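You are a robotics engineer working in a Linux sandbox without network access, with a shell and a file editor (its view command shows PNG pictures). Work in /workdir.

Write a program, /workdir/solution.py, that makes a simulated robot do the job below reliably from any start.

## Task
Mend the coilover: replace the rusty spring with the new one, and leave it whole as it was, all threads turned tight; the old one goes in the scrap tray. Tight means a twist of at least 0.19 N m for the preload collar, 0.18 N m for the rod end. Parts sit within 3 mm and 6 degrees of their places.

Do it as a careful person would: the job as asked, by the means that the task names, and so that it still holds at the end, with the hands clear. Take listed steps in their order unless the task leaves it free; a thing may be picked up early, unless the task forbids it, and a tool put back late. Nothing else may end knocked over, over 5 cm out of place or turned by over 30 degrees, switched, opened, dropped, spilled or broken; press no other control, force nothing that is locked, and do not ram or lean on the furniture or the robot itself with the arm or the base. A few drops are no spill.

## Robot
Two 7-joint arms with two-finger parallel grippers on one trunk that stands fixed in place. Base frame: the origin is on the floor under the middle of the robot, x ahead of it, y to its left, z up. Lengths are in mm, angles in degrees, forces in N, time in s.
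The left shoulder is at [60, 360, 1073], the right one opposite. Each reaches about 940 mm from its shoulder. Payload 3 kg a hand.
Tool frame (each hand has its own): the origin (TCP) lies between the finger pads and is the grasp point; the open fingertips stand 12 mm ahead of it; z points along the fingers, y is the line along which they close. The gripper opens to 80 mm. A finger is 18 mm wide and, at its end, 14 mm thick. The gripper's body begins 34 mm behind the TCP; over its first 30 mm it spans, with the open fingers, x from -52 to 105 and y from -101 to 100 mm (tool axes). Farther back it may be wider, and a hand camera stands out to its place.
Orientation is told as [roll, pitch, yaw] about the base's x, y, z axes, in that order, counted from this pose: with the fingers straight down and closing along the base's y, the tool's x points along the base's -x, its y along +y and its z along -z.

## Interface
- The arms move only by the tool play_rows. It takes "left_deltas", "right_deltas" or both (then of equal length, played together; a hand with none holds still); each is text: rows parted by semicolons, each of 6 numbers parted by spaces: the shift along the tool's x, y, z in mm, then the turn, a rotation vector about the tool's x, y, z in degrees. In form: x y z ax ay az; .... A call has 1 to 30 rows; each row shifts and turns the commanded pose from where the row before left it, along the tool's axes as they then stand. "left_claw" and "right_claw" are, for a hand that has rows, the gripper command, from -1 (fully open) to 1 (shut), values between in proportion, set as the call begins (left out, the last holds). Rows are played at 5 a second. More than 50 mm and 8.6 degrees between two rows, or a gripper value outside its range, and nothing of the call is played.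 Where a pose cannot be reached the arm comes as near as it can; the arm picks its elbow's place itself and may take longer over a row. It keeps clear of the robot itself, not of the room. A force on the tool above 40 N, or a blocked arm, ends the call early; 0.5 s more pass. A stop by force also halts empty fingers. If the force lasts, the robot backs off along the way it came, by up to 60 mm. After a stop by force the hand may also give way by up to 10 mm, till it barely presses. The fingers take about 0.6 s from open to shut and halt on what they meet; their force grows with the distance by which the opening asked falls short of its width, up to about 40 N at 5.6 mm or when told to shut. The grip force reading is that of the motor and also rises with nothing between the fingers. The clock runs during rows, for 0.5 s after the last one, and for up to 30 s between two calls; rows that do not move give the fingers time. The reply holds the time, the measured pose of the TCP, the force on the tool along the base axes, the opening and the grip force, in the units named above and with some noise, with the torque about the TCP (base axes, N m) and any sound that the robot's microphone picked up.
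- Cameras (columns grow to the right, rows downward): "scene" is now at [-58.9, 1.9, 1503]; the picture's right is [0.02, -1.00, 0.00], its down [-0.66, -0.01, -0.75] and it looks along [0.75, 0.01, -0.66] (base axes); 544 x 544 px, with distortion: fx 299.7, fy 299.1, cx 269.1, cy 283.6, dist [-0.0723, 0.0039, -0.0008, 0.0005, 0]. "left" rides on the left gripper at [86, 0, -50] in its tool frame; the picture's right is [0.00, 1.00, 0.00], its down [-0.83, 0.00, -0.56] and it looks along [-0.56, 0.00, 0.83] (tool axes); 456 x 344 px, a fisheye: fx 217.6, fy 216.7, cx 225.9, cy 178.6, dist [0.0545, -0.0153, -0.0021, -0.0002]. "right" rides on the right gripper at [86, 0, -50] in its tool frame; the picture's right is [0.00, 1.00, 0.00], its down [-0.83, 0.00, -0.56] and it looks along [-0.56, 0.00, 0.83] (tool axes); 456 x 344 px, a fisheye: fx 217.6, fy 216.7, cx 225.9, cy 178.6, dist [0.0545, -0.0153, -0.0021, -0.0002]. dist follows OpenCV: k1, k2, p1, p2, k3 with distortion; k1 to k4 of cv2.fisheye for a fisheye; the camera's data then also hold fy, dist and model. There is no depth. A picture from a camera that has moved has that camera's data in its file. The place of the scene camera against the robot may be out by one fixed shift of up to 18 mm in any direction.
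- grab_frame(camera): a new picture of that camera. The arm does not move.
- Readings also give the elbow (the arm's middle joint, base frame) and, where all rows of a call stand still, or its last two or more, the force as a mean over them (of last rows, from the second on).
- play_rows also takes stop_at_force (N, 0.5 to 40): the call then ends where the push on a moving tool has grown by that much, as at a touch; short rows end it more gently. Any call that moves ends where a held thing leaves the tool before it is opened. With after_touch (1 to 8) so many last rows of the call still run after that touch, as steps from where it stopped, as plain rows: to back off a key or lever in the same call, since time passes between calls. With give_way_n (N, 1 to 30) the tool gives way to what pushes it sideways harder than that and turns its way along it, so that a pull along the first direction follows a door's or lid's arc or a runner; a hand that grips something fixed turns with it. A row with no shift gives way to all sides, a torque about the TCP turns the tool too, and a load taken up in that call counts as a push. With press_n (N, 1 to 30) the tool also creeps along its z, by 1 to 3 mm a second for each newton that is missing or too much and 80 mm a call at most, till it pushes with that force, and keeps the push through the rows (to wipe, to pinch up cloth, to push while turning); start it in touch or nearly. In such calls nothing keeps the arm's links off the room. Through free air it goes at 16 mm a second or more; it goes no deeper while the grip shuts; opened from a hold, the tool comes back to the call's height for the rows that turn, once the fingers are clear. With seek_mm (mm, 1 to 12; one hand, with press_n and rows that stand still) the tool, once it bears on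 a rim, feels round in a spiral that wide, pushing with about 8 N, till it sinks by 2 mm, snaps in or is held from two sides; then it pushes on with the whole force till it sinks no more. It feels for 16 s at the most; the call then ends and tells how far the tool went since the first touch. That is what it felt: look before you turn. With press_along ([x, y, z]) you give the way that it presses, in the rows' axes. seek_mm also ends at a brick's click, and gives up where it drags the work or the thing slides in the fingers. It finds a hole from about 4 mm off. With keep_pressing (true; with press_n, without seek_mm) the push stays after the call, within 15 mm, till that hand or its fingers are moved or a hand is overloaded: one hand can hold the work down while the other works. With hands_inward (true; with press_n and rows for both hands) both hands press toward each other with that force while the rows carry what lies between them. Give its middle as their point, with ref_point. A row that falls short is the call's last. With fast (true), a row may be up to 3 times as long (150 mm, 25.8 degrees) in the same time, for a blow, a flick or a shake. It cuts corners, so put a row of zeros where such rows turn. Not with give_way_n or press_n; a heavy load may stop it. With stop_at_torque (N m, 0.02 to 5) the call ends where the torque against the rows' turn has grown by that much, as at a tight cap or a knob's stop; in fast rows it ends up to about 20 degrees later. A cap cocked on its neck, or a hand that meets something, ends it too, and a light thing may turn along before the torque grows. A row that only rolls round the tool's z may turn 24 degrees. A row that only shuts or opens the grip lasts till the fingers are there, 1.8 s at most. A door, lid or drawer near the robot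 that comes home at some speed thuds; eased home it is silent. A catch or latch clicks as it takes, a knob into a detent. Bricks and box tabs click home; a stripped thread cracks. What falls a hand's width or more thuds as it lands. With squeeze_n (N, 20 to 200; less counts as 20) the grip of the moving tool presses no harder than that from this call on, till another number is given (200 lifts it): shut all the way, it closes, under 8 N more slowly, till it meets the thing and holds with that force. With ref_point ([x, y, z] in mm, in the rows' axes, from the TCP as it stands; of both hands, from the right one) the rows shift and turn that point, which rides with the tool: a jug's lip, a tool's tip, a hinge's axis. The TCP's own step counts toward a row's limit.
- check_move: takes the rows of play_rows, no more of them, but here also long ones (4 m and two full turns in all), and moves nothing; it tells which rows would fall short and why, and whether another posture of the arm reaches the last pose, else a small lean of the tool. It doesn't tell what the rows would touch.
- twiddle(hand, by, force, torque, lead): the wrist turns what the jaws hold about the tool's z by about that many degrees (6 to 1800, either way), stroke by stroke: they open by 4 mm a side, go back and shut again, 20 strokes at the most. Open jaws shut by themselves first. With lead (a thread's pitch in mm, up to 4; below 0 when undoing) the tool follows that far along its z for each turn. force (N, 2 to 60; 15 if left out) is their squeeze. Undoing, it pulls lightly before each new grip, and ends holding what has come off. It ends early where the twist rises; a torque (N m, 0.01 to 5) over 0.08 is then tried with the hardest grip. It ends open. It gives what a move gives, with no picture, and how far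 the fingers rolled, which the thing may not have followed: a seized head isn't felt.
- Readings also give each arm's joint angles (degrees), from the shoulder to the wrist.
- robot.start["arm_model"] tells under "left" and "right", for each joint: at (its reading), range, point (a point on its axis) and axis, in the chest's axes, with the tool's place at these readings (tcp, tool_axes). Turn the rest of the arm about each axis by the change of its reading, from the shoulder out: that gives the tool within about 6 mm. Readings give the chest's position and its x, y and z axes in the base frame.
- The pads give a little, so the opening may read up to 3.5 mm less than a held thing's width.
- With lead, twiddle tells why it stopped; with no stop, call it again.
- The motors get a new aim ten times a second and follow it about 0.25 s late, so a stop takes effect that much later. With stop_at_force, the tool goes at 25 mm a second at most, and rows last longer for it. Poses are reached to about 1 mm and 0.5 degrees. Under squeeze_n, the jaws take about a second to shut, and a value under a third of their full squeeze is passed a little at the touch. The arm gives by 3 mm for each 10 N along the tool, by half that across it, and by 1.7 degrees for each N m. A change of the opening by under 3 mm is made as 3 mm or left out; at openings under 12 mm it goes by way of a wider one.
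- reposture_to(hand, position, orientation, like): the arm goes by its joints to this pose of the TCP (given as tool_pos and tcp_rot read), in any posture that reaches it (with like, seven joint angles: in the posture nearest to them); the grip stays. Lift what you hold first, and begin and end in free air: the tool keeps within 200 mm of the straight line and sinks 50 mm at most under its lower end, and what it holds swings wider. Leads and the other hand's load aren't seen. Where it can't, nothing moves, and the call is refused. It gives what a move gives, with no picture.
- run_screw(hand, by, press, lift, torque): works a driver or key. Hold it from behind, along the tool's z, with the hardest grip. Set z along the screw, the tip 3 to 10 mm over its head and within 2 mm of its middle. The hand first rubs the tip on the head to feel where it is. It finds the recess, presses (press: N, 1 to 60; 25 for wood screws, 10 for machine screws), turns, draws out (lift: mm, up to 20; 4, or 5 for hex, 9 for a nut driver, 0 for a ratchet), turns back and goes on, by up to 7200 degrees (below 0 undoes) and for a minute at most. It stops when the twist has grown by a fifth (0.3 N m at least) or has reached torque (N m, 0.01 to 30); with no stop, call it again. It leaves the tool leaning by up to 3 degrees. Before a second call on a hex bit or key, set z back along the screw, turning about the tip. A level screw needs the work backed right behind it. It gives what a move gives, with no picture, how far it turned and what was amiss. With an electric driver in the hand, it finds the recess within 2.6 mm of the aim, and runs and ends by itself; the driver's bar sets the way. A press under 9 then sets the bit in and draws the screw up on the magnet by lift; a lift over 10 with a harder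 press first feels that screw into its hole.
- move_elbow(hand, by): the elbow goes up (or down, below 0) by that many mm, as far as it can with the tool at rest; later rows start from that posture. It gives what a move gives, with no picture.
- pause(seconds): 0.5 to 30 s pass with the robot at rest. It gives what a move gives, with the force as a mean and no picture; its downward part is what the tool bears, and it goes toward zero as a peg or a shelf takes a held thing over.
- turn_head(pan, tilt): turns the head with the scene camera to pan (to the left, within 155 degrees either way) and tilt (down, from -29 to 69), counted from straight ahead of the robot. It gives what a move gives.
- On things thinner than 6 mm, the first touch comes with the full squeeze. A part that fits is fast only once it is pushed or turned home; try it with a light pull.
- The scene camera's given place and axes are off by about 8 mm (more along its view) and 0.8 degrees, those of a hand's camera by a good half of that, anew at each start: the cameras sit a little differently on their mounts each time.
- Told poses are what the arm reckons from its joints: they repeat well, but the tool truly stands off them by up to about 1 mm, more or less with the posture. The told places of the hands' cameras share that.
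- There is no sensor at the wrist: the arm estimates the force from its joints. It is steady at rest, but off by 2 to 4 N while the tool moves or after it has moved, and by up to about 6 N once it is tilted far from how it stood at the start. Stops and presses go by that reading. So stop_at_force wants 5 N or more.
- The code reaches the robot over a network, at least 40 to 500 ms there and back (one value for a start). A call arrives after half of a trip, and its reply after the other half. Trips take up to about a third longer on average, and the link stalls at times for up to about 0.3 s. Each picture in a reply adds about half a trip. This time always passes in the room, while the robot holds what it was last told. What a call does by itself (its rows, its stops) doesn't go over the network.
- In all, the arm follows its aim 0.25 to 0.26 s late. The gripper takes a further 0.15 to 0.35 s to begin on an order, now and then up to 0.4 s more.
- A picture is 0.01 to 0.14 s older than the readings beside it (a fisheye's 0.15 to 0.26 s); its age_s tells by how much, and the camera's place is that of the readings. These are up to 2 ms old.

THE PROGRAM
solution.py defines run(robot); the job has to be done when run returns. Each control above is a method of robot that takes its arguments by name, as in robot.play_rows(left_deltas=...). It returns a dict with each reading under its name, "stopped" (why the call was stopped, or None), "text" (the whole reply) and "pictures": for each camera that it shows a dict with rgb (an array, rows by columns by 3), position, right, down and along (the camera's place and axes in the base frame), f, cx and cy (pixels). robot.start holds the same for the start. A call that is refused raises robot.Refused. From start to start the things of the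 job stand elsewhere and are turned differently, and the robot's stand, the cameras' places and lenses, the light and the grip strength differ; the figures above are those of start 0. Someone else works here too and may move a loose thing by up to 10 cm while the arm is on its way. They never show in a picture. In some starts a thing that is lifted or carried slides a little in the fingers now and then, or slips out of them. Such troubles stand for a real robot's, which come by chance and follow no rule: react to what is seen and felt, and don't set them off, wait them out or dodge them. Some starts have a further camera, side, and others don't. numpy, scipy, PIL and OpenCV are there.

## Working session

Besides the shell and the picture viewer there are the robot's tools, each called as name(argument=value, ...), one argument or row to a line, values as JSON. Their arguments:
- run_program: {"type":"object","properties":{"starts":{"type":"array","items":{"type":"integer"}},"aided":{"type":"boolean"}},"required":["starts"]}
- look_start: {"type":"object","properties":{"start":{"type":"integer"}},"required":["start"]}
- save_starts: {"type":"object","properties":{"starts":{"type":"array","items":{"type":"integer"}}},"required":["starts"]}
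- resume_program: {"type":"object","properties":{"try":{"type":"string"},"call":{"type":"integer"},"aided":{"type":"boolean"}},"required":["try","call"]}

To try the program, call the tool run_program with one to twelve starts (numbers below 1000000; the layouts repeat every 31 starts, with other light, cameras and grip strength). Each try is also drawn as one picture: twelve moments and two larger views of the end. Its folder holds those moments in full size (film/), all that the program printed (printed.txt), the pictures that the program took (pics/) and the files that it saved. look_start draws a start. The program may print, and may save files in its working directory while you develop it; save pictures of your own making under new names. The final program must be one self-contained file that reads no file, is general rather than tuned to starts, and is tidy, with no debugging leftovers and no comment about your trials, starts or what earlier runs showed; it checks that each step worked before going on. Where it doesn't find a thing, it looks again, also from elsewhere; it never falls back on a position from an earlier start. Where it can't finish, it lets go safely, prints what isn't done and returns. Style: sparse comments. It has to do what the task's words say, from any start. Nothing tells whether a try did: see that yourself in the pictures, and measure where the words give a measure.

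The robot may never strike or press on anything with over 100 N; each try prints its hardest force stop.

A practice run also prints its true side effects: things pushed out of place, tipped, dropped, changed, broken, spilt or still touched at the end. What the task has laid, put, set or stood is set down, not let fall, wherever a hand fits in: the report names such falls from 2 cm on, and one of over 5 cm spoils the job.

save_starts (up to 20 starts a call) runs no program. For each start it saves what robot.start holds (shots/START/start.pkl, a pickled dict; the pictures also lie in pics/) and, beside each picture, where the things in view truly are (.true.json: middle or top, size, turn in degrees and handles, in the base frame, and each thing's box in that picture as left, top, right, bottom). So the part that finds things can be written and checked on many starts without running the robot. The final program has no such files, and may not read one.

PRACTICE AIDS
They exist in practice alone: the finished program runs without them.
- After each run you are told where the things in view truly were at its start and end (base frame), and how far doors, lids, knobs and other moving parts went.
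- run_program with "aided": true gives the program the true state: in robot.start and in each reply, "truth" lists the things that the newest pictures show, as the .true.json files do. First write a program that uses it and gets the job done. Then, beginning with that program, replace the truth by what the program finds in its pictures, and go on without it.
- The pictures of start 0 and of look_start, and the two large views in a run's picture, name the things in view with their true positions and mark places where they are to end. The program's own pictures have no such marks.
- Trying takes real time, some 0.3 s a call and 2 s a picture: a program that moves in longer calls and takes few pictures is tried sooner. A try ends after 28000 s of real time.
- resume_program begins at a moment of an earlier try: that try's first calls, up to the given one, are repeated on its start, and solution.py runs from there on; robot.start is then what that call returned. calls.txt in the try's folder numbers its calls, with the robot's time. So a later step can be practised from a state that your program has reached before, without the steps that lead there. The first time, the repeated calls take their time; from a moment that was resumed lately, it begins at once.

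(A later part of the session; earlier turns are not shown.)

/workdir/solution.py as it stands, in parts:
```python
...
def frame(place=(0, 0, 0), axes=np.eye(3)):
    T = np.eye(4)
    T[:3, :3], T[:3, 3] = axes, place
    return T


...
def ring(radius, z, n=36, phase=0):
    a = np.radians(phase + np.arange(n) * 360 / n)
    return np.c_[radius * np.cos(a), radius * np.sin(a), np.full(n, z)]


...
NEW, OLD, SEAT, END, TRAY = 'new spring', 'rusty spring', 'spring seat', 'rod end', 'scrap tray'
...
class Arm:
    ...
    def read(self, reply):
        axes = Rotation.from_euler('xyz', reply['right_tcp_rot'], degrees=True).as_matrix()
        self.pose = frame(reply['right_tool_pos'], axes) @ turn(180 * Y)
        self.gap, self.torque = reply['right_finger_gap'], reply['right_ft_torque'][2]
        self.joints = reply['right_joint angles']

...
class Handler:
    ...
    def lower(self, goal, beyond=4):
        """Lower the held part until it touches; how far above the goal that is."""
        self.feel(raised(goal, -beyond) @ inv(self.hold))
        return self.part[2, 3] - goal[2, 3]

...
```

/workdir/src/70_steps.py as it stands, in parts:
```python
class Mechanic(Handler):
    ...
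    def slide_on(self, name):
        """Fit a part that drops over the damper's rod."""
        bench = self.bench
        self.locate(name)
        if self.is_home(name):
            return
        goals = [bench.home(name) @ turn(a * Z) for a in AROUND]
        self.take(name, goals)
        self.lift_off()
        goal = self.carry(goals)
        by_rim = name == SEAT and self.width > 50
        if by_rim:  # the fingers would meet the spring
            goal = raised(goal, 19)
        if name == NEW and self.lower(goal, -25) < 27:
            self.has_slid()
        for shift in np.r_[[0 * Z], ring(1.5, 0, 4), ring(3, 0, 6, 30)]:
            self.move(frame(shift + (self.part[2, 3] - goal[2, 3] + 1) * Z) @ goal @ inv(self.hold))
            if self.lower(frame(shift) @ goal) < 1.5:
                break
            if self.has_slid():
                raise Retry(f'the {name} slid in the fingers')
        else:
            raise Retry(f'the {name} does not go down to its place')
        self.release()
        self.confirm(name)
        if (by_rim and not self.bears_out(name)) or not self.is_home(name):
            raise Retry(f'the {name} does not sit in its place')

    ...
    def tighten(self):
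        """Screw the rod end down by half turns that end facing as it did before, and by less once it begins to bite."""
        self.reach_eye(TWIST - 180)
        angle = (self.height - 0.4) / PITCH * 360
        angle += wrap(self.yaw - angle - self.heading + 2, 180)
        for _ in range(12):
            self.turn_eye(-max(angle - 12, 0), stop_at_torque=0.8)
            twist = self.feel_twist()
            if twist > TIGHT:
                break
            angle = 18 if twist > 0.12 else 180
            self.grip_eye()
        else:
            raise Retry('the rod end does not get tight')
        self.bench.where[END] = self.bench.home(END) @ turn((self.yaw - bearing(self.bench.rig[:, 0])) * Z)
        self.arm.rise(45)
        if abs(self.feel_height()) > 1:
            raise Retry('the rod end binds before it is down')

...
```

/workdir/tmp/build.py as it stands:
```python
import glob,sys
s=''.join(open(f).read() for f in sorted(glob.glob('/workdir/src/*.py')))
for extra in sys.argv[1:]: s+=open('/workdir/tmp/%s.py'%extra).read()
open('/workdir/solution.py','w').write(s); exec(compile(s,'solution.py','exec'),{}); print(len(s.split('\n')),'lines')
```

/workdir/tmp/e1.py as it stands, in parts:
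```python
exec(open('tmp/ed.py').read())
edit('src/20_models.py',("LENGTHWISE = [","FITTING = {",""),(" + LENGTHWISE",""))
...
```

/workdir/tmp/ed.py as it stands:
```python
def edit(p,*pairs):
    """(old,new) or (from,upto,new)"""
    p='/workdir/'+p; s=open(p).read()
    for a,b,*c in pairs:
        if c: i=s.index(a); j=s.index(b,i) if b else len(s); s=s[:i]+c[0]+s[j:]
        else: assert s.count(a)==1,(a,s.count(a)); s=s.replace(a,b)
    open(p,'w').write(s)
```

```bash
cd /workdir && cat src/60_job.py
```

```text
def apart(name, A, B):
    ends = [0 * Z, 2 * MODELS[name].middle]
    return norm(apply(A, ends) - apply(B, ends), axis=1).max()


def opening(width):
    return float(np.interp(width, [26, 28, 43, 53], [36, 44, 54, 80]))


def is_hidden(place, tool, obstacles):
    return obstacles.query(np.linspace(apply(tool, CAMERA), place, 25)[:-3])[0].min() < 10


class Handler:
    """Finds, takes, carries and sets down loose parts."""

    def __init__(self, robot):
        self.robot, self.arm = robot, Arm(robot)
        self.bench = self.held = None
        self.last_seen, self.not_at, self.failed = {}, [], []

    @property
    def part(self):
        return self.arm.pose @ self.hold

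    def check_grip(self):
        if self.held and self.arm.gap < self.width - 5:
            self.arm.jaws(0)
            if self.arm.gap < self.width / 3:
                name, self.held = self.held, None
                self.last_seen[name] = self.part
                raise Retry(f'the {name} slipped out of the fingers')

    def lose(self, name):
        self.last_seen[name] = self.bench.where.pop(name)
        self.not_at.append(apply(self.last_seen[name], MODELS[name].middle))

    def move(self, *stations, step=40, **options):
        done = self.arm.move(*stations, step=min(step, 16) if self.held else step, **options)
        self.check_grip()
        return done

    def feel(self, goal):
        """Move gently; whether the goal was reached without a touch."""
        step = np.clip(norm(at(goal) - at(self.arm.pose)) / 12, 1.2, 4)
        return self.move(goal, step=step, stop_at_force=6)

    def go(self, goal, gap):
        if not self.travel(goal, gap):
            raise Retry('the arm finds no clear way')

    def travel(self, goal, gap=None, then=()):
        """Go to goal clear of everything; False if there is no such way, or none on to the poses in then."""
        bench, start = self.bench, self.arm.pose
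        obstacles = bench.obstacles()
        load = apply(self.hold, MODELS[self.held].cloud) if self.held else None

        def room(T):
            widest = max(gap or 0, self.arm.gap)
            return bench.room(obstacles, T, widest if gap is None or norm(at(T) - at(start)) < 100 else gap, load)

        needed = [min(room(T), 20) - 2 for T in (start, goal)]
        if needed[1] < -6:
            return False

        def is_free(T):
            away = [n + 0.25 * (norm((at(T) - at(end))[:2]) + norm(turn_of(inv(end) @ T)))
                    for n, end in zip(needed, (start, goal))]
            return stretch(T) < REACH + 3 and room(T) > min(20, *away) - 1

        overhang = max(T[2, 3] - apply(T, [12 * Z] if load is None else load)[:, 2].min() for T in (start, goal))
        heights = np.arange(bench.level + 130 + overhang, bench.level + 430, 25)
        refused = 0
        for height in [0] * int(norm((at(goal) - at(start))[:2]) < 40) + list(heights):
            for slant in (0.7, 0.5, 0.3, 0) if self.held and not refused else (0,):
                vias = route(start, goal, height, slant)
                if all(map(is_free, self.arm.path(vias + [goal], 15, 8))):
                    break
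            else:
                continue
            if self.arm.can([*vias, goal, *then]):
                legs = [vias, [goal]] if goal[2, 3] < min(height, heights[0]) - 30 else [vias + [goal]]
                for leg in legs:
                    if not self.move(*leg, gap=gap):
                        raise Retry('the arm was stopped on its way')
                    if leg is vias:
                        self.watch_out()
                return True
            refused += 1
            if refused == 2:
                break
        return False

    def watch_out(self):
        """Before going down, see that the new spring, which is tall and loose, has not been moved."""
        before = self.bench.where.get(NEW)
        if before is not None and not self.bench.on_damper(before) and self.recognise(NEW, [self.arm.look()]):
            if apart(NEW, before, self.bench.where[NEW]) > 15:
                raise Retry('the new spring has moved')

    def vantages(self, place):
        bench = self.bench
        around = at(bench.rig) + [[-150, -60, 0], [0, -220, 0], [-20, 160, 0], [-200, -330, 0]]
        for height, turns in ((270, (0, 70)), (330, (-50, 140))):
            for target in [np.minimum(place, [900, 100, 0]), *around]:
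                for yaw in bearing(target - SHOULDER) + np.array(turns):
                    T = hand([*target[:2], bench.level + height], yaw, 8)
                    yield within_reach(T @ frame(70 * X))

    def recognise(self, name, views, strictness=1):
        """Whether the views show the part; its pose is noted if they do."""
        bench, proof = self.bench, MODELS[name].proof
        known = bench.where.get(name)
        last = self.last_seen.get(name) if known is None else known
        T, quality = None, 0
        if last is not None and bench.on_damper(last):
            starts = [raised(bench.home(name), h) for h in (0, 6)] if known is None else [known]
            T, quality = bench.on_axis(name, starts, views)
        elif known is not None:
            T, quality = bench.match(name, known, views)
        seen = quality >= strictness * proof
        if not seen or (name == END and tilt(T) > 45):
            around = (at(T), 30) if seen else (at(last), 140) if len(views) == 1 else (SHOULDER, 990)
            other, rival = bench.on_bench(name, views, *around, self.not_at)
            if rival >= max(proof, quality):
                T, seen = other, True
        if seen:
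            bench.where[name] = T
        return seen

    def locate(self, name):
        """Look for a part whose place isn't known, from one side after another."""
        if name in self.bench.where:
            return
        views = []
        for T in self.vantages(at(self.last_seen.get(name, self.bench.rig))):
            if self.travel(T, None if self.held else 80):
                views.append(self.arm.look())
                if len(views) > 1 and self.recognise(name, views[-2:]) and self.bears_out(name):
                    return
        self.not_at = []
        raise Retry(f'the {name} is nowhere to be seen')

    def bears_out(self, name):
        """Whether a small part still shows when seen from close above."""
        if name not in (SEAT, END):
            return True
        bench = self.bench
        place, obstacles = apply(bench.where[name], MODELS[name].middle), bench.obstacles(name)
        poses = [within_reach(hand(place, yaw, lean) @ frame([-20, 0, -back]))
                 for lean, back in ((0, 80), (30, 80), (0, 200)) for yaw in AROUND]
        above = min(poses, key=lambda T: self.effort(obstacles, T, self.arm.gap, 0) + 5 * is_hidden(place, T, obstacles)
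                    + norm(at(T) - place) / 30)
        if not self.travel(above):
            return True
        views = [self.arm.look()]
        if not self.recognise(name, views, 0.85):
            self.lose(name)
            return False
        if name == SEAT and bench.on_damper(bench.where[SEAT]):
            bench.where[SEAT], _ = bench.on_axis(SEAT, [way_up(bench.where[SEAT], views, 0.1)], views)
        return True

    def confirm(self, name):
        """Look at the part anew, and begin again if it is no longer about where it was."""
        before = self.bench.where[name]
        if not self.recognise(name, [self.arm.look()], 0.65):
            self.lose(name)
            raise Retry(f'the {name} is not where it was')
        now = self.bench.where[name]
        twins = [now @ turn(a * Z) for a in (FACES if name == END else [0])]
        now = self.bench.where[name] = least_turned(before, twins)
        if apart(name, before, now) > 10:
            self.arm.rise(30)
            self.bears_out(name)
            raise Retry(f'the {name} has moved')

    def effort(self, obstacles, T, gap, rise, askew=0.2):
        """How awkward it is to work at this tool pose and to rise from it; inf if it can't be done."""
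        lean, far = 180 - tilt(T), max(stretch(T), stretch(raised(T, rise)))
        if abs(T[2, 1]) > askew or lean > 95 or far > REACH + 3 or abs(twist_of(T)) > TWIST:
            return np.inf
        room = min(self.bench.room(obstacles, raised(T, h), gap) for h in (0, 20, 45))
        if room < 0:
            return np.inf
        outward = T[:3, 2] @ unit((at(T) - SHOULDER) * [1, 1, 0])
        strain = lean / 40 + abs(twist_of(T) + 43) / 100 + 3 * ramp(outward, 0.6, 0.9) + ramp(far, 700, REACH)
        return strain + 1.6 * abs(T[2, 1]) / askew + 3 * ramp(room, 20, 0)

    def placings(self, name, hold, gap, goals):
        """The goals that can be served with the part held like this, easiest first."""
        obstacles = self.bench.obstacles(name)

        def cost(goal):
            T = goal @ inv(hold)
            swing = abs(twist_of(T) - twist_of(self.arm.pose))
            return self.effort(obstacles, T, gap, self.bench.lift(name, goal)) + max(swing - 50, 0) / 50

        return [goal for goal in sorted(goals, key=cost) if cost(goal) < np.inf]

    def pick(self, name, choices, goals):
        """Grip the part so that it can be brought to one of the goals; False if no grasp allows that."""
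        bench, T = self.bench, self.bench.where[name]
        obstacles, rise = bench.obstacles(name), max(bench.lift(name, T), 40)

        def cost(grasp):
            tool = T @ grasp.pose
            failures = sum(np.allclose(tool, tried, atol=[0.3, 0.3, 0.3, 8]) for tried in self.failed)
            hidden = not bench.on_damper(T) and is_hidden(apply(T, MODELS[name].middle), raised(tool, 40), obstacles)
            return self.effort(obstacles, tool, opening(grasp.width), rise) + 5 * failures + 3 * hidden

        usable = (g for g in sorted(choices, key=cost)
                  if cost(g) < np.inf and self.placings(name, inv(g.pose), opening(g.width), goals))
        for grasp in islice(usable, 10):
            if self.travel(raised(T @ grasp.pose, 40), opening(grasp.width), [T @ grasp.pose]):
                self.failed.append(T @ grasp.pose)
                self.close_on(name, grasp)
                self.failed, self.not_at = [], []
                return True
        return False

    def close_on(self, name, grasp):
        arm, where = self.arm, self.bench.where

        def aim():
            if name != END or arm.pose[2, 0] > -0.3:  # a level camera cannot tell how far off so small a part is
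                self.confirm(name)
            spins = FACES if name == END else range(360)
            return least_turned(arm.pose, [where[name] @ turn(a * Z) @ grasp.pose for a in spins])

        T = aim()
        arm.move(frame([*at(T)[:2], arm.pose[2, 3]], T[:3, :3]))
        if self.feel(raised(T, 3)):
            T = aim()
            self.feel(raised(T, 2.5))
            if not self.feel(raised(T, -4 * grasp.touch)):
                arm.move(raised(arm.pose, 1.2))
        if norm(at(arm.pose) - at(T)) > 4.6:
            arm.rise(30)
            self.bears_out(name)
            raise Retry(f'the fingers do not get down to the {name}')
        arm.jaws(0)
        if not -4 < arm.gap - grasp.width < 1.5:
            arm.jaws(opening(grasp.width))
            self.lose(name)
            raise Retry(f'the fingers did not get their grip on the {name}')
        offset = at(inv(T) @ arm.pose) * [1, 0, not grasp.touch]
        self.hold = frame(-offset) @ inv(T) @ where.pop(name)
        self.held, self.width, self.slid = name, grasp.width, False
        self.sighting = self.gauge(self.hold, arm.look())
        if name in (NEW, OLD):
            self.hold = self.sighting[0]

    def gauge(self, hold, view, doubt=1):
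        """The held part's pose in the tool's frame, and how well it fits."""
        x, y, z = view.tool[:3, :3].T
        T = view.tool @ hold
        turns = [2 * doubt * y] + [x, 4 * T[:3, 2]] * (self.held in (NEW, OLD))
        T, quality = fit(MODELS[self.held], T, [view], [doubt * x, 0.5 * y, doubt * z], turns, (4 * doubt, 4, 3))
        return inv(view.tool) @ T, quality

    def has_slid(self):
        """Look at the held part; whether it has shifted in the fingers since the last look."""
        if self.held == SEAT and self.width > 50:  # held by its rim, too little of it shows
            return False
        view, (before, reference) = self.arm.look(), self.sighting
        now, quality = self.gauge(before, view)
        if quality < 0.7 * reference:
            slides = [frame(shift) for shift in grid([-8, 0, 8], [0], [-4, 4, 11, 18])]
            slides += [about(5 * Z, turn(angle * Y)) for angle in range(-63, 64, 9)]
            far = best(self.gauge(slide @ before, view, 3) for slide in slides)
            if far[1] > 1.2 * quality:
                now, quality = far
        if apart(self.held, before, now) < 2.2:
            return False
        self.hold, self.sighting, self.slid = now, (now, quality), True
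        return True

    def lift_off(self):
        if not self.move(raised(self.arm.pose, self.bench.lift(self.held, self.part)), step=10):
            raise Retry(f'the {self.held} does not come free')

    def carry(self, goals):
        """Bring the held part over the easiest of the goals, and return that goal."""
        name = self.held
        for _ in range(4):
            for goal in self.placings(name, self.hold, opening(self.width), goals)[:12]:
                T = goal @ inv(self.hold)
                if self.travel(raised(T, self.bench.lift(name, goal)), then=[T]):
                    break
            else:
                break
            if not self.has_slid():
                return goal
        raise Retry(f'the {name} cannot be brought to its place as it is held')

    def lower(self, goal, beyond=4):
        """Lower the held part until it touches; how far above the goal that is."""
        self.feel(raised(goal, -beyond) @ inv(self.hold))
        return self.part[2, 3] - goal[2, 3]

    def release(self):
        self.bench.where[self.held], self.held = self.part, None
        self.arm.jaws(opening(self.width))
        self.arm.rise(40)

    def set_down(self, goals):
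        name = self.held
        for _ in range(3):
            goal = self.carry(goals)
            short = self.lower(goal, 7)
            if short < 20 if self.bench.on_damper(goal) else -6 < short < 12 and not self.has_slid():
                self.release()
                self.bench.where[name] = goal
                return
            self.lift_off()
        raise Retry(f'the {name} does not come to rest where it should')

    def parking(self, name):
        spot = self.bench.free_spot(name)
        return [frame(spot) @ turn(a * Z) for a in AROUND]

    def stagings(self, name):
        """Sets of goals from which the part is easier to take: upright, or else a step toward that."""
        upright = self.parking(name)
        yield upright
        if name == SEAT:
            for way in (np.eye(4), MODELS[SEAT].flip):
                yield [self.bench.home(SEAT) @ turn(a * Z) @ way for a in AROUND]
        else:
            spot, spins = at(upright[0]), FACES if name == END else range(0, 360, 5)
            ends = [np.eye(4)] if name == END else [np.eye(4), MODELS[name].flip]
            yield [frame(spot) @ turn((bearing(SHOULDER - spot) - bearing(rest[:, 2])) * Z) @ rest @ end @ turn(s * Z)
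                   for rest in MODELS[name].rests[1:] for end in ends for s in spins]

    def strokes(self, name):
        """Tool poses behind the part, each with a shift that pushes it toward open ground; the best first."""
        bench, points = self.bench, apply(self.bench.where[name], MODELS[name].points)
        everything, others = bench.obstacles(), bench.obstacles(name)
        foot = np.r_[points.mean(0)[:2], points[:, 2].min()]
        walls = cKDTree(others.data[others.data[:, 2] > foot[2] + 3, :2])
        leans = np.r_[[0 * Z], ring(20, 0, 8), ring(35, 0, 10), ring(48, 0, 12)]
        tips = [raised(turn(lean) @ hand(FINGERTIP * Z, yaw), norm(lean) / 5) for lean in leans for yaw in AROUND[::2]]
        outward = bench.free_spot(name) - foot
        for way in sorted(ring(1, 0, 24), key=lambda way: -way @ outward)[:16]:
            clearance = walls.query((foot + np.outer(range(0, 90, 2), way))[:, :2])[0]
            if clearance.min() < np.clip(clearance[0], 6, MODELS[name].points[:, 0].max()) - 2:
                continue
            heel = foot + ((points - foot) @ way).min() * way
            behind = [frame(heel - gap * way) @ tip for gap in (13, 24) for tip in tips]
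            rated = [(self.effort(everything, T, 0, 40, 1), T) for T in behind]
            for length in (80, 50):
                able = [(effort + sum(self.effort(others, frame(s * length * way) @ T, 0, 40, 1) for s in (0.5, 1)), T)
                        for effort, T in rated if effort < np.inf]
                yield from ((T, length * way) for effort, T in sorted(able, key=itemgetter(0))[:2] if effort < np.inf)

    def rake(self, name):
        """Push a part that no grip can get at with the shut fingers; False if that can't be done either."""
        for T, shift in islice(self.strokes(name), 8):
            if self.travel(raised(T, 40), 0, [T, frame(shift) @ T]):
                self.feel(raised(T, -8))
                self.move(raised(self.arm.pose, 2))
                self.move(frame(shift) @ self.arm.pose, step=4, stop_at_force=10)
                self.last_seen[name] = frame(at(self.arm.pose) - at(T)) @ self.bench.where.pop(name)
                self.move(frame(40 * Z - shift / 10) @ self.arm.pose, step=15)
                return True
        return False

    def take(self, name, goals):
        """Grip the part for fitting it at one of the goals, regrasping by way of the bench where needed."""
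        for _ in range(6):
            self.locate(name)
            if self.pick(name, FITTING[name], goals):
                return
            for staged in self.stagings(name):
                if self.pick(name, SHIFTING[name], staged):
                    self.lift_off()
                    self.set_down(staged)
                    break
            else:
                if not self.rake(name):
                    self.lose(name)
                    break
        raise Retry(f'no grip on the {name} is within reach')

    def unwind(self):
        """Go back to an ordinary posture, high over the bench, if the forearm has wound up."""
        arm, high = self.arm, self.bench.level + 390
        if abs(arm.joints[4]) > 110:
            arm.rise(high - arm.pose[2, 3])
            if arm.pose[2, 3] > high - 20:
                arm.reposture([620, -320, high])
                self.check_grip()

    def clear_hand(self):
        """Put down whatever is held, and get the fingers out from among the things."""
        if self.held:
            self.has_slid()
            self.lift_off()
            self.unwind()
            for staged in self.stagings(self.held):
                if self.placings(self.held, self.hold, opening(self.width), staged):
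                    return self.set_down(staged)
            raise Retry(f'the {self.held} cannot be set down as it is held')
        if self.bench:
            self.arm.jaws(max(36, self.arm.gap + 3))
            self.arm.rise(30)
            self.unwind()
```

```bash
cd /workdir && cat src/10_geometry.py src/20_models.py src/40_arm.py
```

```text
"""Swap the rusty spring of a coilover for the new one. Lengths in mm, angles in degrees."""
from collections import namedtuple
from functools import cached_property
from itertools import combinations, islice
from operator import itemgetter

import cv2
import numpy as np
from scipy.ndimage import gaussian_filter1d
from scipy.optimize import least_squares
from scipy.spatial import cKDTree
from scipy.spatial.transform import Rotation

X, Y, Z = np.eye(3)
norm, inv = np.linalg.norm, np.linalg.inv


def unit(v):
    return v / (norm(v, axis=-1, keepdims=True) + 1e-12)


def wrap(angle, period=360):
    return (angle + period / 2) % period - period / 2


def bearing(v):
    return np.degrees(np.arctan2(v[1], v[0]))


def frame(place=(0, 0, 0), axes=np.eye(3)):
    T = np.eye(4)
    T[:3, :3], T[:3, 3] = axes, place
    return T


def turn(vector):
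    return frame(axes=Rotation.from_rotvec(vector, degrees=True).as_matrix())


def motion(step):
    return frame(step[:3]) @ turn(step[3:])


def turn_of(T):
    return Rotation.from_matrix(T[:3, :3]).as_rotvec(degrees=True)


def least_turned(start, poses):
    return min(poses, key=lambda T: norm(turn_of(inv(start) @ T)))


def at(T):
    return T[:3, 3].copy()


def apply(T, points):
    return np.asarray(points, float) @ T[:3, :3].T + T[:3, 3]


def about(point, motion):
    return frame(point) @ motion @ frame(-point)


def tilt(T):
    return np.degrees(np.arccos(np.clip(T[2, 2], -1, 1)))


def ring(radius, z, n=36, phase=0):
    a = np.radians(phase + np.arange(n) * 360 / n)
    return np.c_[radius * np.cos(a), radius * np.sin(a), np.full(n, z)]


def drum(radius, low, high, n=36, phase=0):
    return np.r_[ring(radius, low, n, phase), ring(radius, high, n, phase)]


def grid(xs, ys, zs):
    return np.stack(np.meshgrid(xs, ys, zs), -1).reshape(-1, 3).astype(float)


def fence(x, y, zs):
    return np.r_[grid(np.linspace(-x, x, 21), [-y, y], zs), grid([-x, x], np.linspace(-y, y, 29), zs)]


def hand(place, yaw=0, lean=0):
    """The tool pointing down, then leaning ahead along its yaw with the camera on the low side."""
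    return frame(place) @ turn(yaw * Z) @ turn((180 - lean) * Y)


def raised(T, height):
    return frame(height * Z) @ T


class Model:
    """Shells of convex pieces, with the rims that show from below and from above.
    The origin is the middle of the foot and z points up. proof is the least fit that counts as seen."""

    def __init__(self, colour, proof, shells, spins=(0,), falls=(), rims=((), ())):
        self.colour, self.proof, self.shells, self.spins, self.rims = colour, proof, shells, spins, rims
        self.points = np.concatenate([piece for shell in shells for piece in shell])
        self.cloud = self.points[np.unique(np.rint(self.points / 6), axis=0, return_index=True)[1]]
        ways = np.r_[ring(1, 0, 12), ring(1, 1, 12, 15), ring(1, -1, 12, 15), [Z, -Z]]
        self.hull = self.points[np.unique((self.points @ ways.T).argmax(0))]
        self.middle = self.points[:, 2].max() / 2 * Z
        self.flip = about(self.middle, turn(180 * X))
        self.rests = [np.eye(4)]
        for fall in falls:
            T = turn(fall) @ frame(-self.middle)
            self.rests.append(frame(-self.lowest(T) * Z) @ T)

    def lowest(self, T):
        return apply(T, self.points)[:, 2].min()


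def wire(low, high, turns):
    loop = apply(frame(23.6 * X) @ turn(90 * X), ring(3, 0, 12))
    loops = [apply(turn(360 * turns * s * Z), loop) + (low + s * (high - low)) * Z
             for s in np.linspace(0, 1, 24 * turns + 1)]
    return [np.r_[a, b] for a, b in zip(loops, loops[1:])]


NEW, OLD, SEAT, END, TRAY = 'new spring', 'rusty spring', 'spring seat', 'rod end', 'scrap tray'
COIL = [wire(3, 3, 1) + wire(3.5, 104.7, 6) + wire(105, 105, 1)]
SPIGOT, FLANGE, BOSS = np.r_[ring(17.4, 0), drum(19.5, 2.5, 6.4)], drum(26.2, 6.4, 10.5), drum(14, 10.5, 19)
EYE = np.r_[apply(frame(30 * Z) @ turn(90 * X), drum(12.8, -5, 5)), grid([-6.5, 6.5], [-5, 5], [16])]
MODELS = {
    NEW: Model('blue', 0.28, COIL, range(0, 360, 60), [90 * X]),
    OLD: Model('rust', 0.22, COIL, range(0, 360, 60), [90 * X]),
    SEAT: Model('gold', 0.2, [[SPIGOT], [FLANGE], [BOSS]], rims=([ring(5.8, 6.4), ring(15.2, 0)], [ring(5.25, 19)])),
    END: Model('steel', 0.32, [[drum(7.8, 0, 16, 6, 30)], [EYE], [EYE[EYE[:, 1] > 0]], [EYE[EYE[:, 1] < 0]]],
               range(0, 180, 30), [96 * X, 78 * Y]),
    TRAY: Model('red', 0.25, [[fence(59, 84, [0, 20, 40])]]),
}
PLATE = Model('blue', 0.2, [[fence(46, 62, [0, 10])]])
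BLOCK = fence(21, 28, range(0, 55, 9))
DAMPER = np.concatenate([ring(np.interp(z, [80, 88, 142, 165, 166], [27, 17, 17, 11, 5]), z, 18)
                         for z in range(58, 209, 6)])
RIG = np.r_[DAMPER, BLOCK, grid(np.linspace(-46, 46, 19), np.linspace(-62, 62, 25), [4, 10])]
HOME = {NEW: 79, OLD: 79, SEAT: 180.3, END: 199.3}  # height of each part's foot over the bench
ROD_TIP, THREAD, PITCH = 208, 7.5, 1.25
CLAMPING = 92  # the turn from meeting the seat to being tight
TIGHT = 0.27  # N m; the 0.18 asked for, with a margin for the noise of the reading

Grasp = namedtuple('Grasp', 'pose width touch')


def grasps(height, leans, spins, width, pad=(0, 0), touch=False):
    """Tool poses in the part's frame that put the point pad (tool x, z) on its axis at this height."""
    return [Grasp(hand(height * Z, spin, lean) @ frame([-pad[0], 0, -pad[1]]), width, touch)
            for lean in leans for spin in spins]


AROUND, FACES, RIM = range(0, 360, 15), (0, 180), (90, 270)
BY_END = grasps(93, (35, 42, 50, 0, -20), AROUND, 53) + grasps(98, (57,), AROUND, 53, (-3, 6))
BY_END += [g._replace(pose=MODELS[NEW].flip @ g.pose) for g in BY_END]
BY_SIDE = [g for height in (20, 54, 88) for g in grasps(height, (-130, -90, -50, 90), AROUND, 53)]
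BY_TIP = grasps(105, (50, 57), AROUND, 53, (-9.5, 14.5))
FITTING = {NEW: BY_END, OLD: BY_END,
           SEAT: grasps(24.2, (0,), AROUND, 28, touch=True),
           END: grasps(31.5, (0,), FACES, 12)}
SHIFTING = {NEW: BY_END + BY_SIDE + BY_TIP, OLD: BY_END + BY_SIDE,
            SEAT: FITTING[SEAT] + grasps(8.5, (0, 30), AROUND, 53, (2, 5.5), True)
            + grasps(8.5, (180, -150), AROUND, 53, (2, 3.5), True) + grasps(8.5, (90,), AROUND, 53, (-7.5, 4)),
            END: FITTING[END] + grasps(31.5, (0, 35, -35), RIM, 26)
            + grasps(31, (32, -46, 78, -78), FACES, 12, (0, 3))
            + grasps(31, (-62, 130), RIM, 26, (5.5, 8), True) + grasps(31, (-96, 96), RIM, 26, (0, 7), True)}


SHOULDER = np.array([60, -360, 1073.0])
REACH, TWIST, FINGERTIP, CAMERA = 713, 155, 12.5, (86, 0, -50)
# Balls (x, y, z, radius) around the hand and around one finger, in the tool's frame.
HAND = np.array([[0, y, z, 24] for y in range(-80, 81, 20) for z in (-55, -82)]
                + [[0, 0, z, 50] for z in (-135, -170, -205, -240)]
                + [[-48, y, z, 7] for y in (-11, 11) for z in (-48, -62, -75)]
                + [[x, y, z, 9] for x, z in ((88, -56), (98, -68), (80, -68)) for y in (-12, 12)]
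                + [[55, 0, -80, 12], [0, -75, -135, 27]], float)
FINGER = np.array([[x, 7, z, 7.5] for x in (-4, 4) for z in (6, -2)] + [[0, 15, -14, 9], [0, 19, -27, 10]], float)


def lean_of(T):
    return unit(np.cross(T[:3, 2], Z)) * (180 - tilt(T))


def middle_yaw(place):
    return bearing(place - SHOULDER) + 43


def twist_of(T):
    """The tool's yaw, counted from the middle of the wrist's range."""
    return wrap(bearing(-(turn(-lean_of(T)) @ T)[:, 0]) - middle_yaw(at(T)))


def wrist_of(T):
    knuckle = at(T) - 207 * T[:3, 2]
    axle = unit(np.cross(T[:3, 2], SHOULDER - knuckle))
    return knuckle + 88 * np.cross(axle, T[:3, 2]), axle


def stretch(T):
    return norm(wrist_of(T)[0] - SHOULDER)


def within_reach(T, spare=15):
    inward = unit((SHOULDER - at(T)) * [1, 1, 0])
    for _ in range(4):
        T = frame(inward * max(0, stretch(T) - REACH + spare)) @ T
    return T


def balls(T, gap):
    """Centres and radii of balls around the fingers (first), the hand, the wrist and the forearm."""
    finger = FINGER + [0, gap / 2, 0, 0]
    tool = np.r_[finger, finger * [1, -1, 1, 1], HAND]
    wrist, axle = wrist_of(T)
    back = unit(unit(SHOULDER - wrist) + 0.25 * Z)
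    arm = [wrist + a * axle + b * back for a in (-10, 25, 60) for b in (0, 60, 120)]
    return np.r_[apply(T, tool[:, :3]), arm], np.r_[tool[:, 3], [58] * len(arm)]


def line(start, goal, step=40, swing=8):
    a, b = (np.r_[at(T), lean_of(T), twist_of(T) + middle_yaw(at(T))] for T in (start, goal))
    d = b - a
    n = int(max(norm(d[:3]) / step, (norm(d[3:6]) + abs(d[6])) / swing)) + 1
    return [motion(s[:6]) @ hand(0 * Z, s[6]) for s in np.linspace(a, b, n + 1)[1:]]


def route(start, goal, height, slant):
    """Stations at this height over both ends; the one over a low end is drawn along the way by the share slant."""
    vias = []
    for T, other in ((start, goal), (goal, start)):
        if T[2, 3] < height - 1:
            near, far = (raised(end, height - end[2, 3]) for end in (T, other))
            way = [near] + line(near, far, 5) * int(T[2, 3] < other[2, 3] - 80)
            vias.append(within_reach(way[int(slant * len(way))], 3))
    return vias


def rows_text(rows):
    return '; '.join(' '.join(f'{v:.3f}' for v in row) for row in rows)


class Arm:
    """The right arm; it alone reaches the coilover."""

    REST = [np.zeros(6)]

    def __init__(self, robot):
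        self.robot, self.trim = robot, np.zeros(6)
        self.read(robot.start)

    def read(self, reply):
        axes = Rotation.from_euler('xyz', reply['right_tcp_rot'], degrees=True).as_matrix()
        self.pose = frame(reply['right_tool_pos'], axes) @ turn(180 * Y)
        self.gap, self.torque = reply['right_finger_gap'], reply['right_ft_torque'][2]
        self.joints = reply['right_joint angles']

    def play(self, rows, gap=None, **stops):
        """Whether all the rows were played to their end."""
        if gap is not None:
            stops['right_claw'] = float(np.clip(1 - gap / 40, -1, 1))
        for i in range(0, len(rows), 30):
            reply = self.robot.play_rows(right_deltas=rows_text(rows[i:i + 30]), **stops)
            self.read(reply)
            if reply['stopped'] or 'out of reach' in reply['text']:
                return False
        return True

    def rows(self, poses):
        steps = [inv(a) @ b for a, b in zip([self.pose] + poses, poses)]
        return [np.r_[at(step), turn_of(step)] for step in steps]

    def path(self, stations, step=40, swing=8):
        return [T for a, b in zip([self.pose] + stations, stations) for T in line(a, b, step, swing)]

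    def can(self, stations):
        try:
            reply = self.robot.check_move(right_deltas=rows_text(self.rows(self.path(stations, 150, 24))))
        except self.robot.Refused:
            return False
        return 'every row is in reach' in reply['text']

    def move(self, *stations, step=40, **options):
        return self.play(self.rows(self.path(list(stations), step)) + 2 * self.REST, **options)

    def rise(self, height):
        self.move(within_reach(raised(self.pose, height), 0), step=15)

    def roll(self, angle, step=23, rise=PITCH, **options):
        """Turn about the upright tool's axis, rising by so much for each turn."""
        n = int(abs(angle) / step) + 1
        return self.play([[0, 0, -angle / 360 * rise / n, 0, 0, -angle / n]] * n, **options)

    def reposture(self, place):
        self.read(self.robot.reposture_to(hand='right', position=[float(v) for v in place], orientation=[0, 0, 0],
                                          like=list(self.robot.start['right_joint angles'])))

    def jaws(self, gap):
        self.play(self.REST, gap)

    def look(self):
        return View(self.robot.grab_frame(camera='right')['pictures']['right'], self.pose, self.gap, self.trim)
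```

```bash
cd /workdir && cat src/30_vision.py src/50_bench.py
```

```text
def ramp(x, low, high):
    return np.clip((x - low) / (high - low), 0, 1)


def sample(image, uv):
    uv = uv.astype(np.float32)
    flat = uv.reshape(-1, uv.shape[-2], 2)
    parts = [cv2.remap(image, flat[i:i + 30000], None, cv2.INTER_LINEAR) for i in range(0, len(flat), 30000)]
    return np.concatenate(parts).reshape(uv.shape[:-1] + image.shape[2:])


def outline(model, T, eye, count=150, size=480):
    """Points on the model's visible outlines as seen from eye, and their outward directions."""
    ahead = unit(apply(T, model.middle) - eye)
    side = unit(np.cross(ahead, [0.6, 0.8, 0.01]))
    camera = frame(eye, np.c_[side, np.cross(ahead, side), ahead])
    local = apply(inv(T), eye)
    shells = [[rim] for rim in model.rims[int(local[2] > 0)]]
    shells += sorted(model.shells, key=lambda shell: norm(np.mean(shell, (0, 1)) - local))
    shells = [apply(inv(camera) @ T, shell) for shell in shells]
    scale = (size / 2 - 8) / max(np.abs(s[..., :2] / s[..., 2:]).max() for s in shells)
    nearer = np.zeros((size, size), np.uint8)
    points, outward = [], []
    for shell in shells:
        flat = shell[..., :2] / shell[..., 2:] * scale + size / 2
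        mask = np.zeros_like(nearer)
        for piece in np.rint(flat * 16).astype(np.int32):
            cv2.fillConvexPoly(mask, cv2.convexHull(piece), 255, shift=4)
        u, v = np.concatenate(cv2.findContours(mask, cv2.RETR_LIST, cv2.CHAIN_APPROX_NONE)[0])[:, 0].T
        u, v = np.array([u, v])[:, nearer[v, u] == 0]
        soft = cv2.GaussianBlur(mask.astype(np.float32), (0, 0), 2.5)
        outward.append(unit(np.c_[soft[v, u - 1] - soft[v, u + 1], soft[v - 1, u] - soft[v + 1, u], 0 * u]))
        depth = shell.reshape(-1, 3)[cKDTree(flat.reshape(-1, 2)).query(np.c_[u, v])[1], 2:]
        points.append(np.c_[(u - size / 2) / scale, (v - size / 2) / scale, 0 * u + 1] * depth)
        nearer |= mask
    points, outward = np.concatenate(points), np.concatenate(outward)
    pick = np.linspace(0, len(points) - 1, count).astype(int)
    return apply(camera, points[pick]), outward[pick] @ camera[:3, :3].T


class View:
    """A picture of the hand's fisheye camera. trim corrects its place on the mount."""

    def __init__(self, picture, tool, gap, trim):
        self.picture, self.tool, self.gap = picture, tool, gap
        self.rgb = np.asarray(picture['rgb'], np.uint8)
        axes = np.c_[picture['right'], picture['down'], picture['along']]
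        self.told = frame(picture['position'], Rotation.from_matrix(axes).as_matrix())
        self.focus = np.array([picture['f'], picture['fy']])
        self.centre = np.array([picture['cx'], picture['cy']]) - 0.5
        self.adjust(trim)

    def adjust(self, trim):
        self.camera = self.told @ motion(trim)

    def bend(self, angle):
        return angle * np.polyval([*self.picture['dist'][::-1], 1], angle ** 2)

    def project(self, points):
        d = apply(inv(self.camera), points)
        r = np.hypot(d[..., :1], d[..., 1:2]) + 1e-9
        return d[..., :2] / r * self.bend(np.minimum(np.arctan2(r, d[..., 2:]), 1.5)) * self.focus + self.centre

    def rays(self, uv):
        d, table = (uv - self.centre) / self.focus, np.linspace(0, 1.5, 400)
        angle = np.interp(norm(d, axis=1, keepdims=True), self.bend(table), table)
        return np.c_[unit(d) * np.sin(angle), np.cos(angle)] @ self.camera[:3, :3].T

    def cover(self, pieces, grow=0):
        mask = np.zeros(self.rgb.shape[:2], np.float32)
        for piece in pieces:
            cv2.fillConvexPoly(mask, cv2.convexHull(np.rint(self.project(piece)).astype(np.int32)), 1)
        return cv2.dilate(mask, np.ones((2 * grow + 1,) * 2, np.uint8))

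    @cached_property
    def clear(self):
        """1 where neither the lens's rim nor the hand is in the way."""
        half = self.gap / 2
        finger = [grid([-9, 9], [half, half + 14], [-5, 12.5]),
                  np.r_[grid([-9, 9], [half + 8, half + 14], [-5]), grid([-11, 13], [half + 18, half + 28], [-24])],
                  grid([-11, 14], [half + 11, half + 28], [-23, -34])]
        pieces = [piece * [1, side, 1] for piece in finger for side in (1, -1)]
        pieces += [grid([-14, 14], [y, y + 20], [-33, -70]) for y in range(-160, 160, 20)]
        mask = 1 - self.cover([apply(self.tool, piece) for piece in pieces], 2)
        v, u = np.indices(mask.shape)
        return mask * (np.hypot(u - self.centre[0], v - self.centre[1]) < 1.13 * self.focus[0])

    @cached_property
    def smooth(self):
        return cv2.GaussianBlur(np.float32(self.rgb), (0, 0), 0.6) + 10

    @cached_property
    def colours(self):
        a, b = np.moveaxis(-np.diff(np.log(self.smooth)), 2, 0)
        woody = (a > 0.05) & (b > 0.15) & (b - a > -0.02) & (b - 0.6 * a < 0.34)
        vivid = np.hypot(a, b) / np.median(np.r_[np.hypot(a, b)[woody], 0.35]).item()
        light = self.smooth.mean(2)
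        shade, crease = (light / (cv2.medianBlur(np.uint8(light - 10), n) + np.float32(10)) for n in (51, 7))
        blue = ramp(a + b, 0, -0.45)
        grey = np.maximum(ramp(vivid, 0.75, 0.45), ramp(shade, 0.8, 0.55) * ramp(abs(b - a - 0.05), 0.2, 0.1))
        return {'blue': blue,
                'gold': ramp(b - 0.6 * a, 0.28, 0.52),
                'red': ramp(a - b, 0.3, 0.55),
                'rust': ramp(a - b, -0.04, 0.1) * ramp(a - b, 0.55, 0.35) * ramp(a, 0.1, 0.2),
                'steel': grey * (1 - cv2.dilate(blue, np.ones((5, 5)))),
                'wood': np.float32(woody & (crease > 0.88))}

    def edges(self, colour, uv, normal, reach):
        """How well each place along each normal serves as the rim of a thing of this colour."""
        steps = np.arange(-4 * reach - 6, 4 * reach + 7) / 4
        line = uv[:, None] + steps[:, None] * normal[:, None]
        across = normal[:, None, ::-1] * [1, -1]
        seen = sum(sample(np.dstack([self.smooth, self.colours[colour]]), line + s * across) for s in (-1, 0, 1)) / 3
        jump = norm(seen[:, 8:-2, :3] - seen[:, 2:-8, :3], axis=2)
        peak = (jump[:, 1:-1] >= jump[:, 2:]) & (jump[:, 1:-1] > jump[:, :-2])
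        change = np.log((seen[:, 9:-3, :3] + 1) / (seen[:, 3:-9, :3] + 1))
        contrast = change.mean(2) ** 2 + 2 * (np.diff(change) ** 2).sum(2)
        strength = contrast / (contrast + 0.12 ** 2)
        plain = {'steel': 0.7, 'gold': 0.4}.get(colour, 0.1)
        tint = plain + (1 - plain) * ramp(seen[:, :-12, 3] - seen[:, 12:, 3], 0, 0.6)
        return peak * strength * tint * sample(self.clear, line[:, 6:-6])


def calibrate(views):
    """The trim that makes the rays to matching features meet, or None if too few match."""
    sift = cv2.SIFT_create(contrastThreshold=0.02, enable_precise_upscale=True)
    found = [sift.detectAndCompute(cv2.cvtColor(v.rgb, cv2.COLOR_RGB2GRAY),
                                   cv2.erode(np.uint8(v.clear), np.ones((9, 9)))) for v in views]
    pairs = []
    for (a, (keys_a, marks_a)), (b, (keys_b, marks_b)) in combinations(zip(views, found), 2):
        if min(len(keys_a), len(keys_b)) > 2 and norm(at(a.camera) - at(b.camera)) > 30:
            uv = [keys_a[m.queryIdx].pt + keys_b[m.trainIdx].pt
                  for m, other in cv2.BFMatcher().knnMatch(marks_a, marks_b, k=2)
                  if m.distance < 0.7 * other.distance and keys_a[m.queryIdx].size < 8]
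            pairs.append((a, b, np.reshape(uv, (-1, 4))))
    if not pairs:
        return None
    doubt = np.array([4, 4, 4, 0.3, 0.3, 0.3])

    def misses(x):
        for view in views:
            view.adjust(x * doubt)
        out = [0.3 * x]
        for a, b, uv in pairs:
            ray_a, ray_b, base = a.rays(uv[:, :2]), b.rays(uv[:, 2:]), unit(at(a.camera) - at(b.camera))
            lever = norm(np.c_[np.cross(base, ray_a), np.cross(base, ray_b)], axis=1)
            out.append(a.focus[0] * (np.cross(base, ray_a) * ray_b).sum(1) / lever)
        return np.concatenate(out)

    x = np.zeros(6)
    for scale in (3, 1, 0.4):
        x = least_squares(misses, x, loss='cauchy', f_scale=scale).x
    return x * doubt if (np.abs(misses(x)) < 1).sum() > 80 else None


def fit(model, T, views, shifts, turns=(), reaches=(8, 4, 3)):
    """Pull the model's outline onto the edges in the views, by steps of the order of these shift
    and turn vectors. Returns the pose and the share of the outline that found an edge."""
    free = np.array([[*s, 0, 0, 0] for s in shifts] + [[0, 0, 0, *t] for t in turns])
    moved = np.zeros(len(free))
    for reach in reaches:
        middle = apply(T, model.middle)
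        slopes, edges = [], []
        for view in views:
            points, outward = outline(model, T, at(view.camera), 100 + len(model.shells[0]))
            uv = view.project(points)
            shown = sample(view.clear, uv) > 0.99
            if shown.mean() < 0.25:
                continue
            points, outward, uv = points[shown], outward[shown], uv[shown]
            normal = unit(view.project(points + 0.1 * outward) - uv)
            drifts = [view.project(apply(about(middle, motion(s)), points)) - uv for s in free / 100]
            slopes.append(100 * (drifts * normal).sum(2).T)
            edges.append(view.edges(model.colour, uv, normal, reach))
        if not edges:
            return T, 0.0
        slopes, edges = np.concatenate(slopes), np.concatenate(edges)
        offsets = np.arange(-4 * reach, 4 * reach + 1) / 4
        step = np.zeros(len(free))
        if reach > 4:
            soft = np.pad(gaussian_filter1d(edges, 4, axis=1, mode='constant'), ((0, 0), (1, 1)))
            trials = np.random.default_rng(0).normal(size=(1500, len(free))) * np.linspace(0, 1.2, 1500)[:, None]
            for width in (1, 0.3):
                tried = step + width * trials
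                index = np.clip(np.rint(4 * (tried @ slopes.T + reach)).astype(int) + 1, 0, soft.shape[1] - 1)
                step = tried[soft[np.arange(len(soft)), index].sum(1).argmax()]
        for blur in np.geomspace(1.5, 0.6, 12):
            pull = edges * np.exp(-0.5 * ((offsets - (slopes @ step)[:, None]) / blur) ** 2)
            total = pull.sum(1)
            weight = total / (total + 0.2)
            wanted = pull @ offsets / (total + 1e-9)
            step = np.linalg.solve((slopes.T * weight) @ slopes + 3 * np.eye(len(free)),
                                   (slopes.T * weight) @ wanted - 3 * moved)
        moved += step
        T = about(middle, motion(step @ free)) @ T
    return T, float(pull.max(1).mean())


def best(fits):
    return max(fits, key=itemgetter(1))


def likeness(model, T, places, views, layers):
    """For the model shifted from T to each place: how much more of its colour lies within its
    outline than around it. layers holds, for each view, the weighted colour and the weight."""
    ways = ring(1, 0, 12)[:, :2]
    score = weight = 0
    for view, layer in zip(views, layers):
        uv = view.project(places[:, None] + apply(T, model.hull))
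        rim = np.take_along_axis(uv, (uv @ ways.T).argmax(1)[..., None], 1)
        rim, around = (np.hstack([r, (r + np.roll(r, 1, 1)) / 2]) for r in (rim, rim + 4 * ways))
        middle = rim.mean(1, keepdims=True)
        within = sample(layer, np.hstack([middle + s * (rim - middle) for s in (0.4, 0.8)])).mean(1)
        around = sample(layer, around).mean(1)
        score = score + within[:, 0] - within[:, 1] * (around[:, 0] + 0.03) / (around[:, 1] + 0.03)
        weight = weight + within[:, 1]
    return score / (weight + 0.3)


def search(model, poses, places, views, layers):
    """The likeliest of these poses shifted to these places, best first."""
    found = []
    for T in poses if len(places) else []:
        middles = places + apply(T, model.middle)
        hint = sum(sample(cv2.blur(layer[..., 0], (15, 15)), view.project(middles)[:, None])[:, 0]
                   for view, layer in zip(views, layers))
        near = places[hint > 0.05]
        if len(near):
            score = likeness(model, T, near, views, layers)
            for _ in range(2):
                peak = near[score.argmax()]
                close = peak + grid(range(-4, 5, 2), range(-4, 5, 2), [0])
                finer = likeness(model, T, close, views, layers)
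                found.append((finer.max(), frame(close[finer.argmax()]) @ T))
                score[norm(near - peak, axis=1) < 40] = 0
    found.sort(key=lambda f: -f[0])
    return [T for score, T in found if score > max(0.1, 0.6 * found[0][0])]


class Retry(Exception):
    """The step went wrong and has to be begun again."""


def way_up(T, views, plain=0.08):
    """The spring seat near T: upright if the views show the plain top of its boss, else upside down."""
    model = MODELS[SEAT]
    T, _ = fit(model, T @ model.flip if tilt(T) > 90 else T, views, [4 * X, 4 * Y], reaches=(10, 4))
    tops = [apply(T, [ring(radius, z) for radius in (7.5, 9, 10.5, 12)]) for z in (18, 19, 20)]
    streaks = [min(np.log(sample(view.smooth, view.project(top)).mean(2) + 1).std(0).mean() for top in tops)
               for view in views]
    return T @ model.flip if max(streaks) > plain else T


class Bench:
    """What is known of the things on the bench."""

    def __init__(self, rig):
        self.rig, self.where = rig, {}

    @property
    def level(self):
        return self.rig[2, 3]

    def home(self, name):
        return raised(self.rig, HOME[name])

    def on_damper(self, T):
        return norm((at(T) - at(self.rig))[:2]) < 15 and T[2, 3] > self.level + 60

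    def lift(self, name, T):
        """How far the part has to rise from T to be carried off."""
        return max(0, self.level + ROD_TIP + 10 - MODELS[name].lowest(T)) if self.on_damper(T) else 25

    def obstacles(self, but=None):
        things = [apply(T, MODELS[name].cloud) for name, T in self.where.items() if name != but]
        return cKDTree(np.concatenate([apply(self.rig, RIG)] + things))

    def room(self, obstacles, T, gap, load=None):
        centres, radii = balls(T, gap)
        over_bench = (centres[:, 2] - radii - self.level)[2 * len(FINGER):].min()
        if load is not None:
            centres, radii = np.r_[centres, apply(T, load)], np.r_[radii, np.zeros(len(load))]
        return min(over_bench, (obstacles.query(centres, distance_upper_bound=100)[0] - radii).min())

    def layers(self, name, views):
        fixed = [BLOCK, drum(29, 50, 192 if name == END else 165)] + [PLATE.points] * (name == NEW)
        pieces = [apply(self.rig, piece) for piece in fixed]
        pieces += [apply(T, MODELS[other].points) for other, T in self.where.items()
                   if name == END and other in (NEW, OLD, SEAT)]
        weights = [view.clear * (1 - view.cover(pieces, 2)) for view in views]
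        return [np.dstack([w * view.colours[MODELS[name].colour], w]) for view, w in zip(views, weights)]

    def match(self, name, T, views):
        """The pose near T that fits the views best, and how well."""
        model, axis = MODELS[name], T[:3, 2]
        if name == SEAT:
            T = way_up(T, views)
        turns = [10 * Z] + [20 * axis] * (name in (NEW, OLD))
        T, _ = fit(model, T, views, [4 * X, 4 * Y], turns, (10, 4))
        return fit(model, T, views, [X, Y, (0.1 if len(views) == 1 else 1.5) * Z], [t / 3 for t in turns], (3,))

    def on_axis(self, name, starts, views):
        """The pose on the damper near one of these that fits best."""
        model = MODELS[name]
        starts = [T @ turn(spin * Z) for T in starts for spin in model.spins]
        T, _ = best(fit(model, T, views, [0.7 * X, 0.7 * Y, 2 * Z], [15 * Z], (8, 3)) for T in starts)
        return fit(model, T, views, [0.3 * X, 0.3 * Y, Z], [3 * Z], (3,))

    def on_bench(self, name, views, centre, radius, not_at):
        """The resting pose within a circle on the bench that fits best. A place that misled twice is left out."""
        model, coil = MODELS[name], name in (NEW, OLD)
        places, bare = self.cells[::3, ::3].reshape(-1, 3), self.space[::3, ::3].ravel() > 2
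        usable = (norm((places - centre)[:, :2], axis=1) < radius) & (places[:, 0] > 470)
        usable &= sum(norm((places - place)[:, :2], axis=1) < 25 for place in not_at) < 2
        regions = [(usable, 1)]
        if name in (SEAT, END):  # small parts show only from close by, and best where there was nothing before
            usable &= np.min([norm(places - at(view.camera), axis=1) for view in views], axis=0) < 480
            regions = [(usable & bare, 1), (usable & ~bare, 0.7)]
        poses = []
        for rest in model.rests:
            lying = tilt(rest) > 0
            headings = {END: 180 + 180 * lying, TRAY: 180}.get(name, 180 if lying else 1)
            poses += [turn(a * Z) @ rest for a in range(0, headings, 20)]
        fits, layers = [(None, 0)], self.layers(name, views)
        count = 5 if coil else 16 if radius > 50 else 40
        for region, odds in regions:
            for start in search(model, poses, places[region], views, layers)[:count]:
                for spin in model.spins if coil else [0]:
                    T, quality = self.match(name, start @ turn(spin * Z), views)
                    fits.append((T, odds * quality))
        return best(fits)

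    def chart(self, views):
        """Note how far each point of the bench is from anything but bare wood."""
        self.cells = grid(range(400, 1050, 2), range(-800, 260, 2), [self.level]).reshape(530, 325, 3)
        self.cells[(abs(apply(inv(self.rig), self.cells))[..., :2] < [46, 62]).all(2), 2] += 10
        bare = [sample(view.colours['wood'] * view.clear, view.project(self.cells)) > 0.5 for view in views]
        self.space = 2 * np.max([cv2.distanceTransform(np.uint8(b), cv2.DIST_L2, 5) for b in bare], axis=0)

    def free_spot(self, name):
        """A roomy place in easy reach, near the coilover and well in from the front of the bench."""
        cells, space = self.cells[::5, ::5].reshape(-1, 3), self.space[::5, ::5].ravel()
        space = np.minimum(space + 15, cKDTree(self.obstacles(name).data[:, :2]).query(cells[:, :2])[0])
        awkward = np.maximum(abs(norm((cells - SHOULDER)[:, :2], axis=1) - 660) - 30, 0)
        awkward += np.maximum(self.rig[0, 3] - 115 - cells[:, 0], 0) + 0.15 * norm(cells - at(self.rig), axis=1)
        return cells[(np.minimum(space, 130) - awkward).argmax()]
```

```bash
cd /workdir && cp -r src tmp/src_045 && python3 - <<'E'
exec(open('tmp/ed.py').read())
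edit('src/70_steps.py',
 ("for shift in np.r_[[0 * Z], ring(1.5, 0, 4), ring(3, 0, 6, 30)]:","for shift in np.r_[[0 * Z], ring(1.5, 0, 4), ring(3, 0, 6, 30), ring(4.5, 0, 8)]:"),
 ("if self.lower(frame(shift) @ goal) < 1.5:","if self.lower(frame(shift) @ goal) < (2.1 if name == NEW else 1.5):"),
 ("angle = 18 if twist > 0.12 else 180","angle = 18 if twist > 0.16 else 180"))
E
python3 tmp/build.py; awk 'length>120' solution.py; python3 -m pyflakes solution.py 2>&1 | head; grep -n "truth\|open(\|pickle" solution.py
```

```text
1444 lines
python3.13: No module named pyflakes
```

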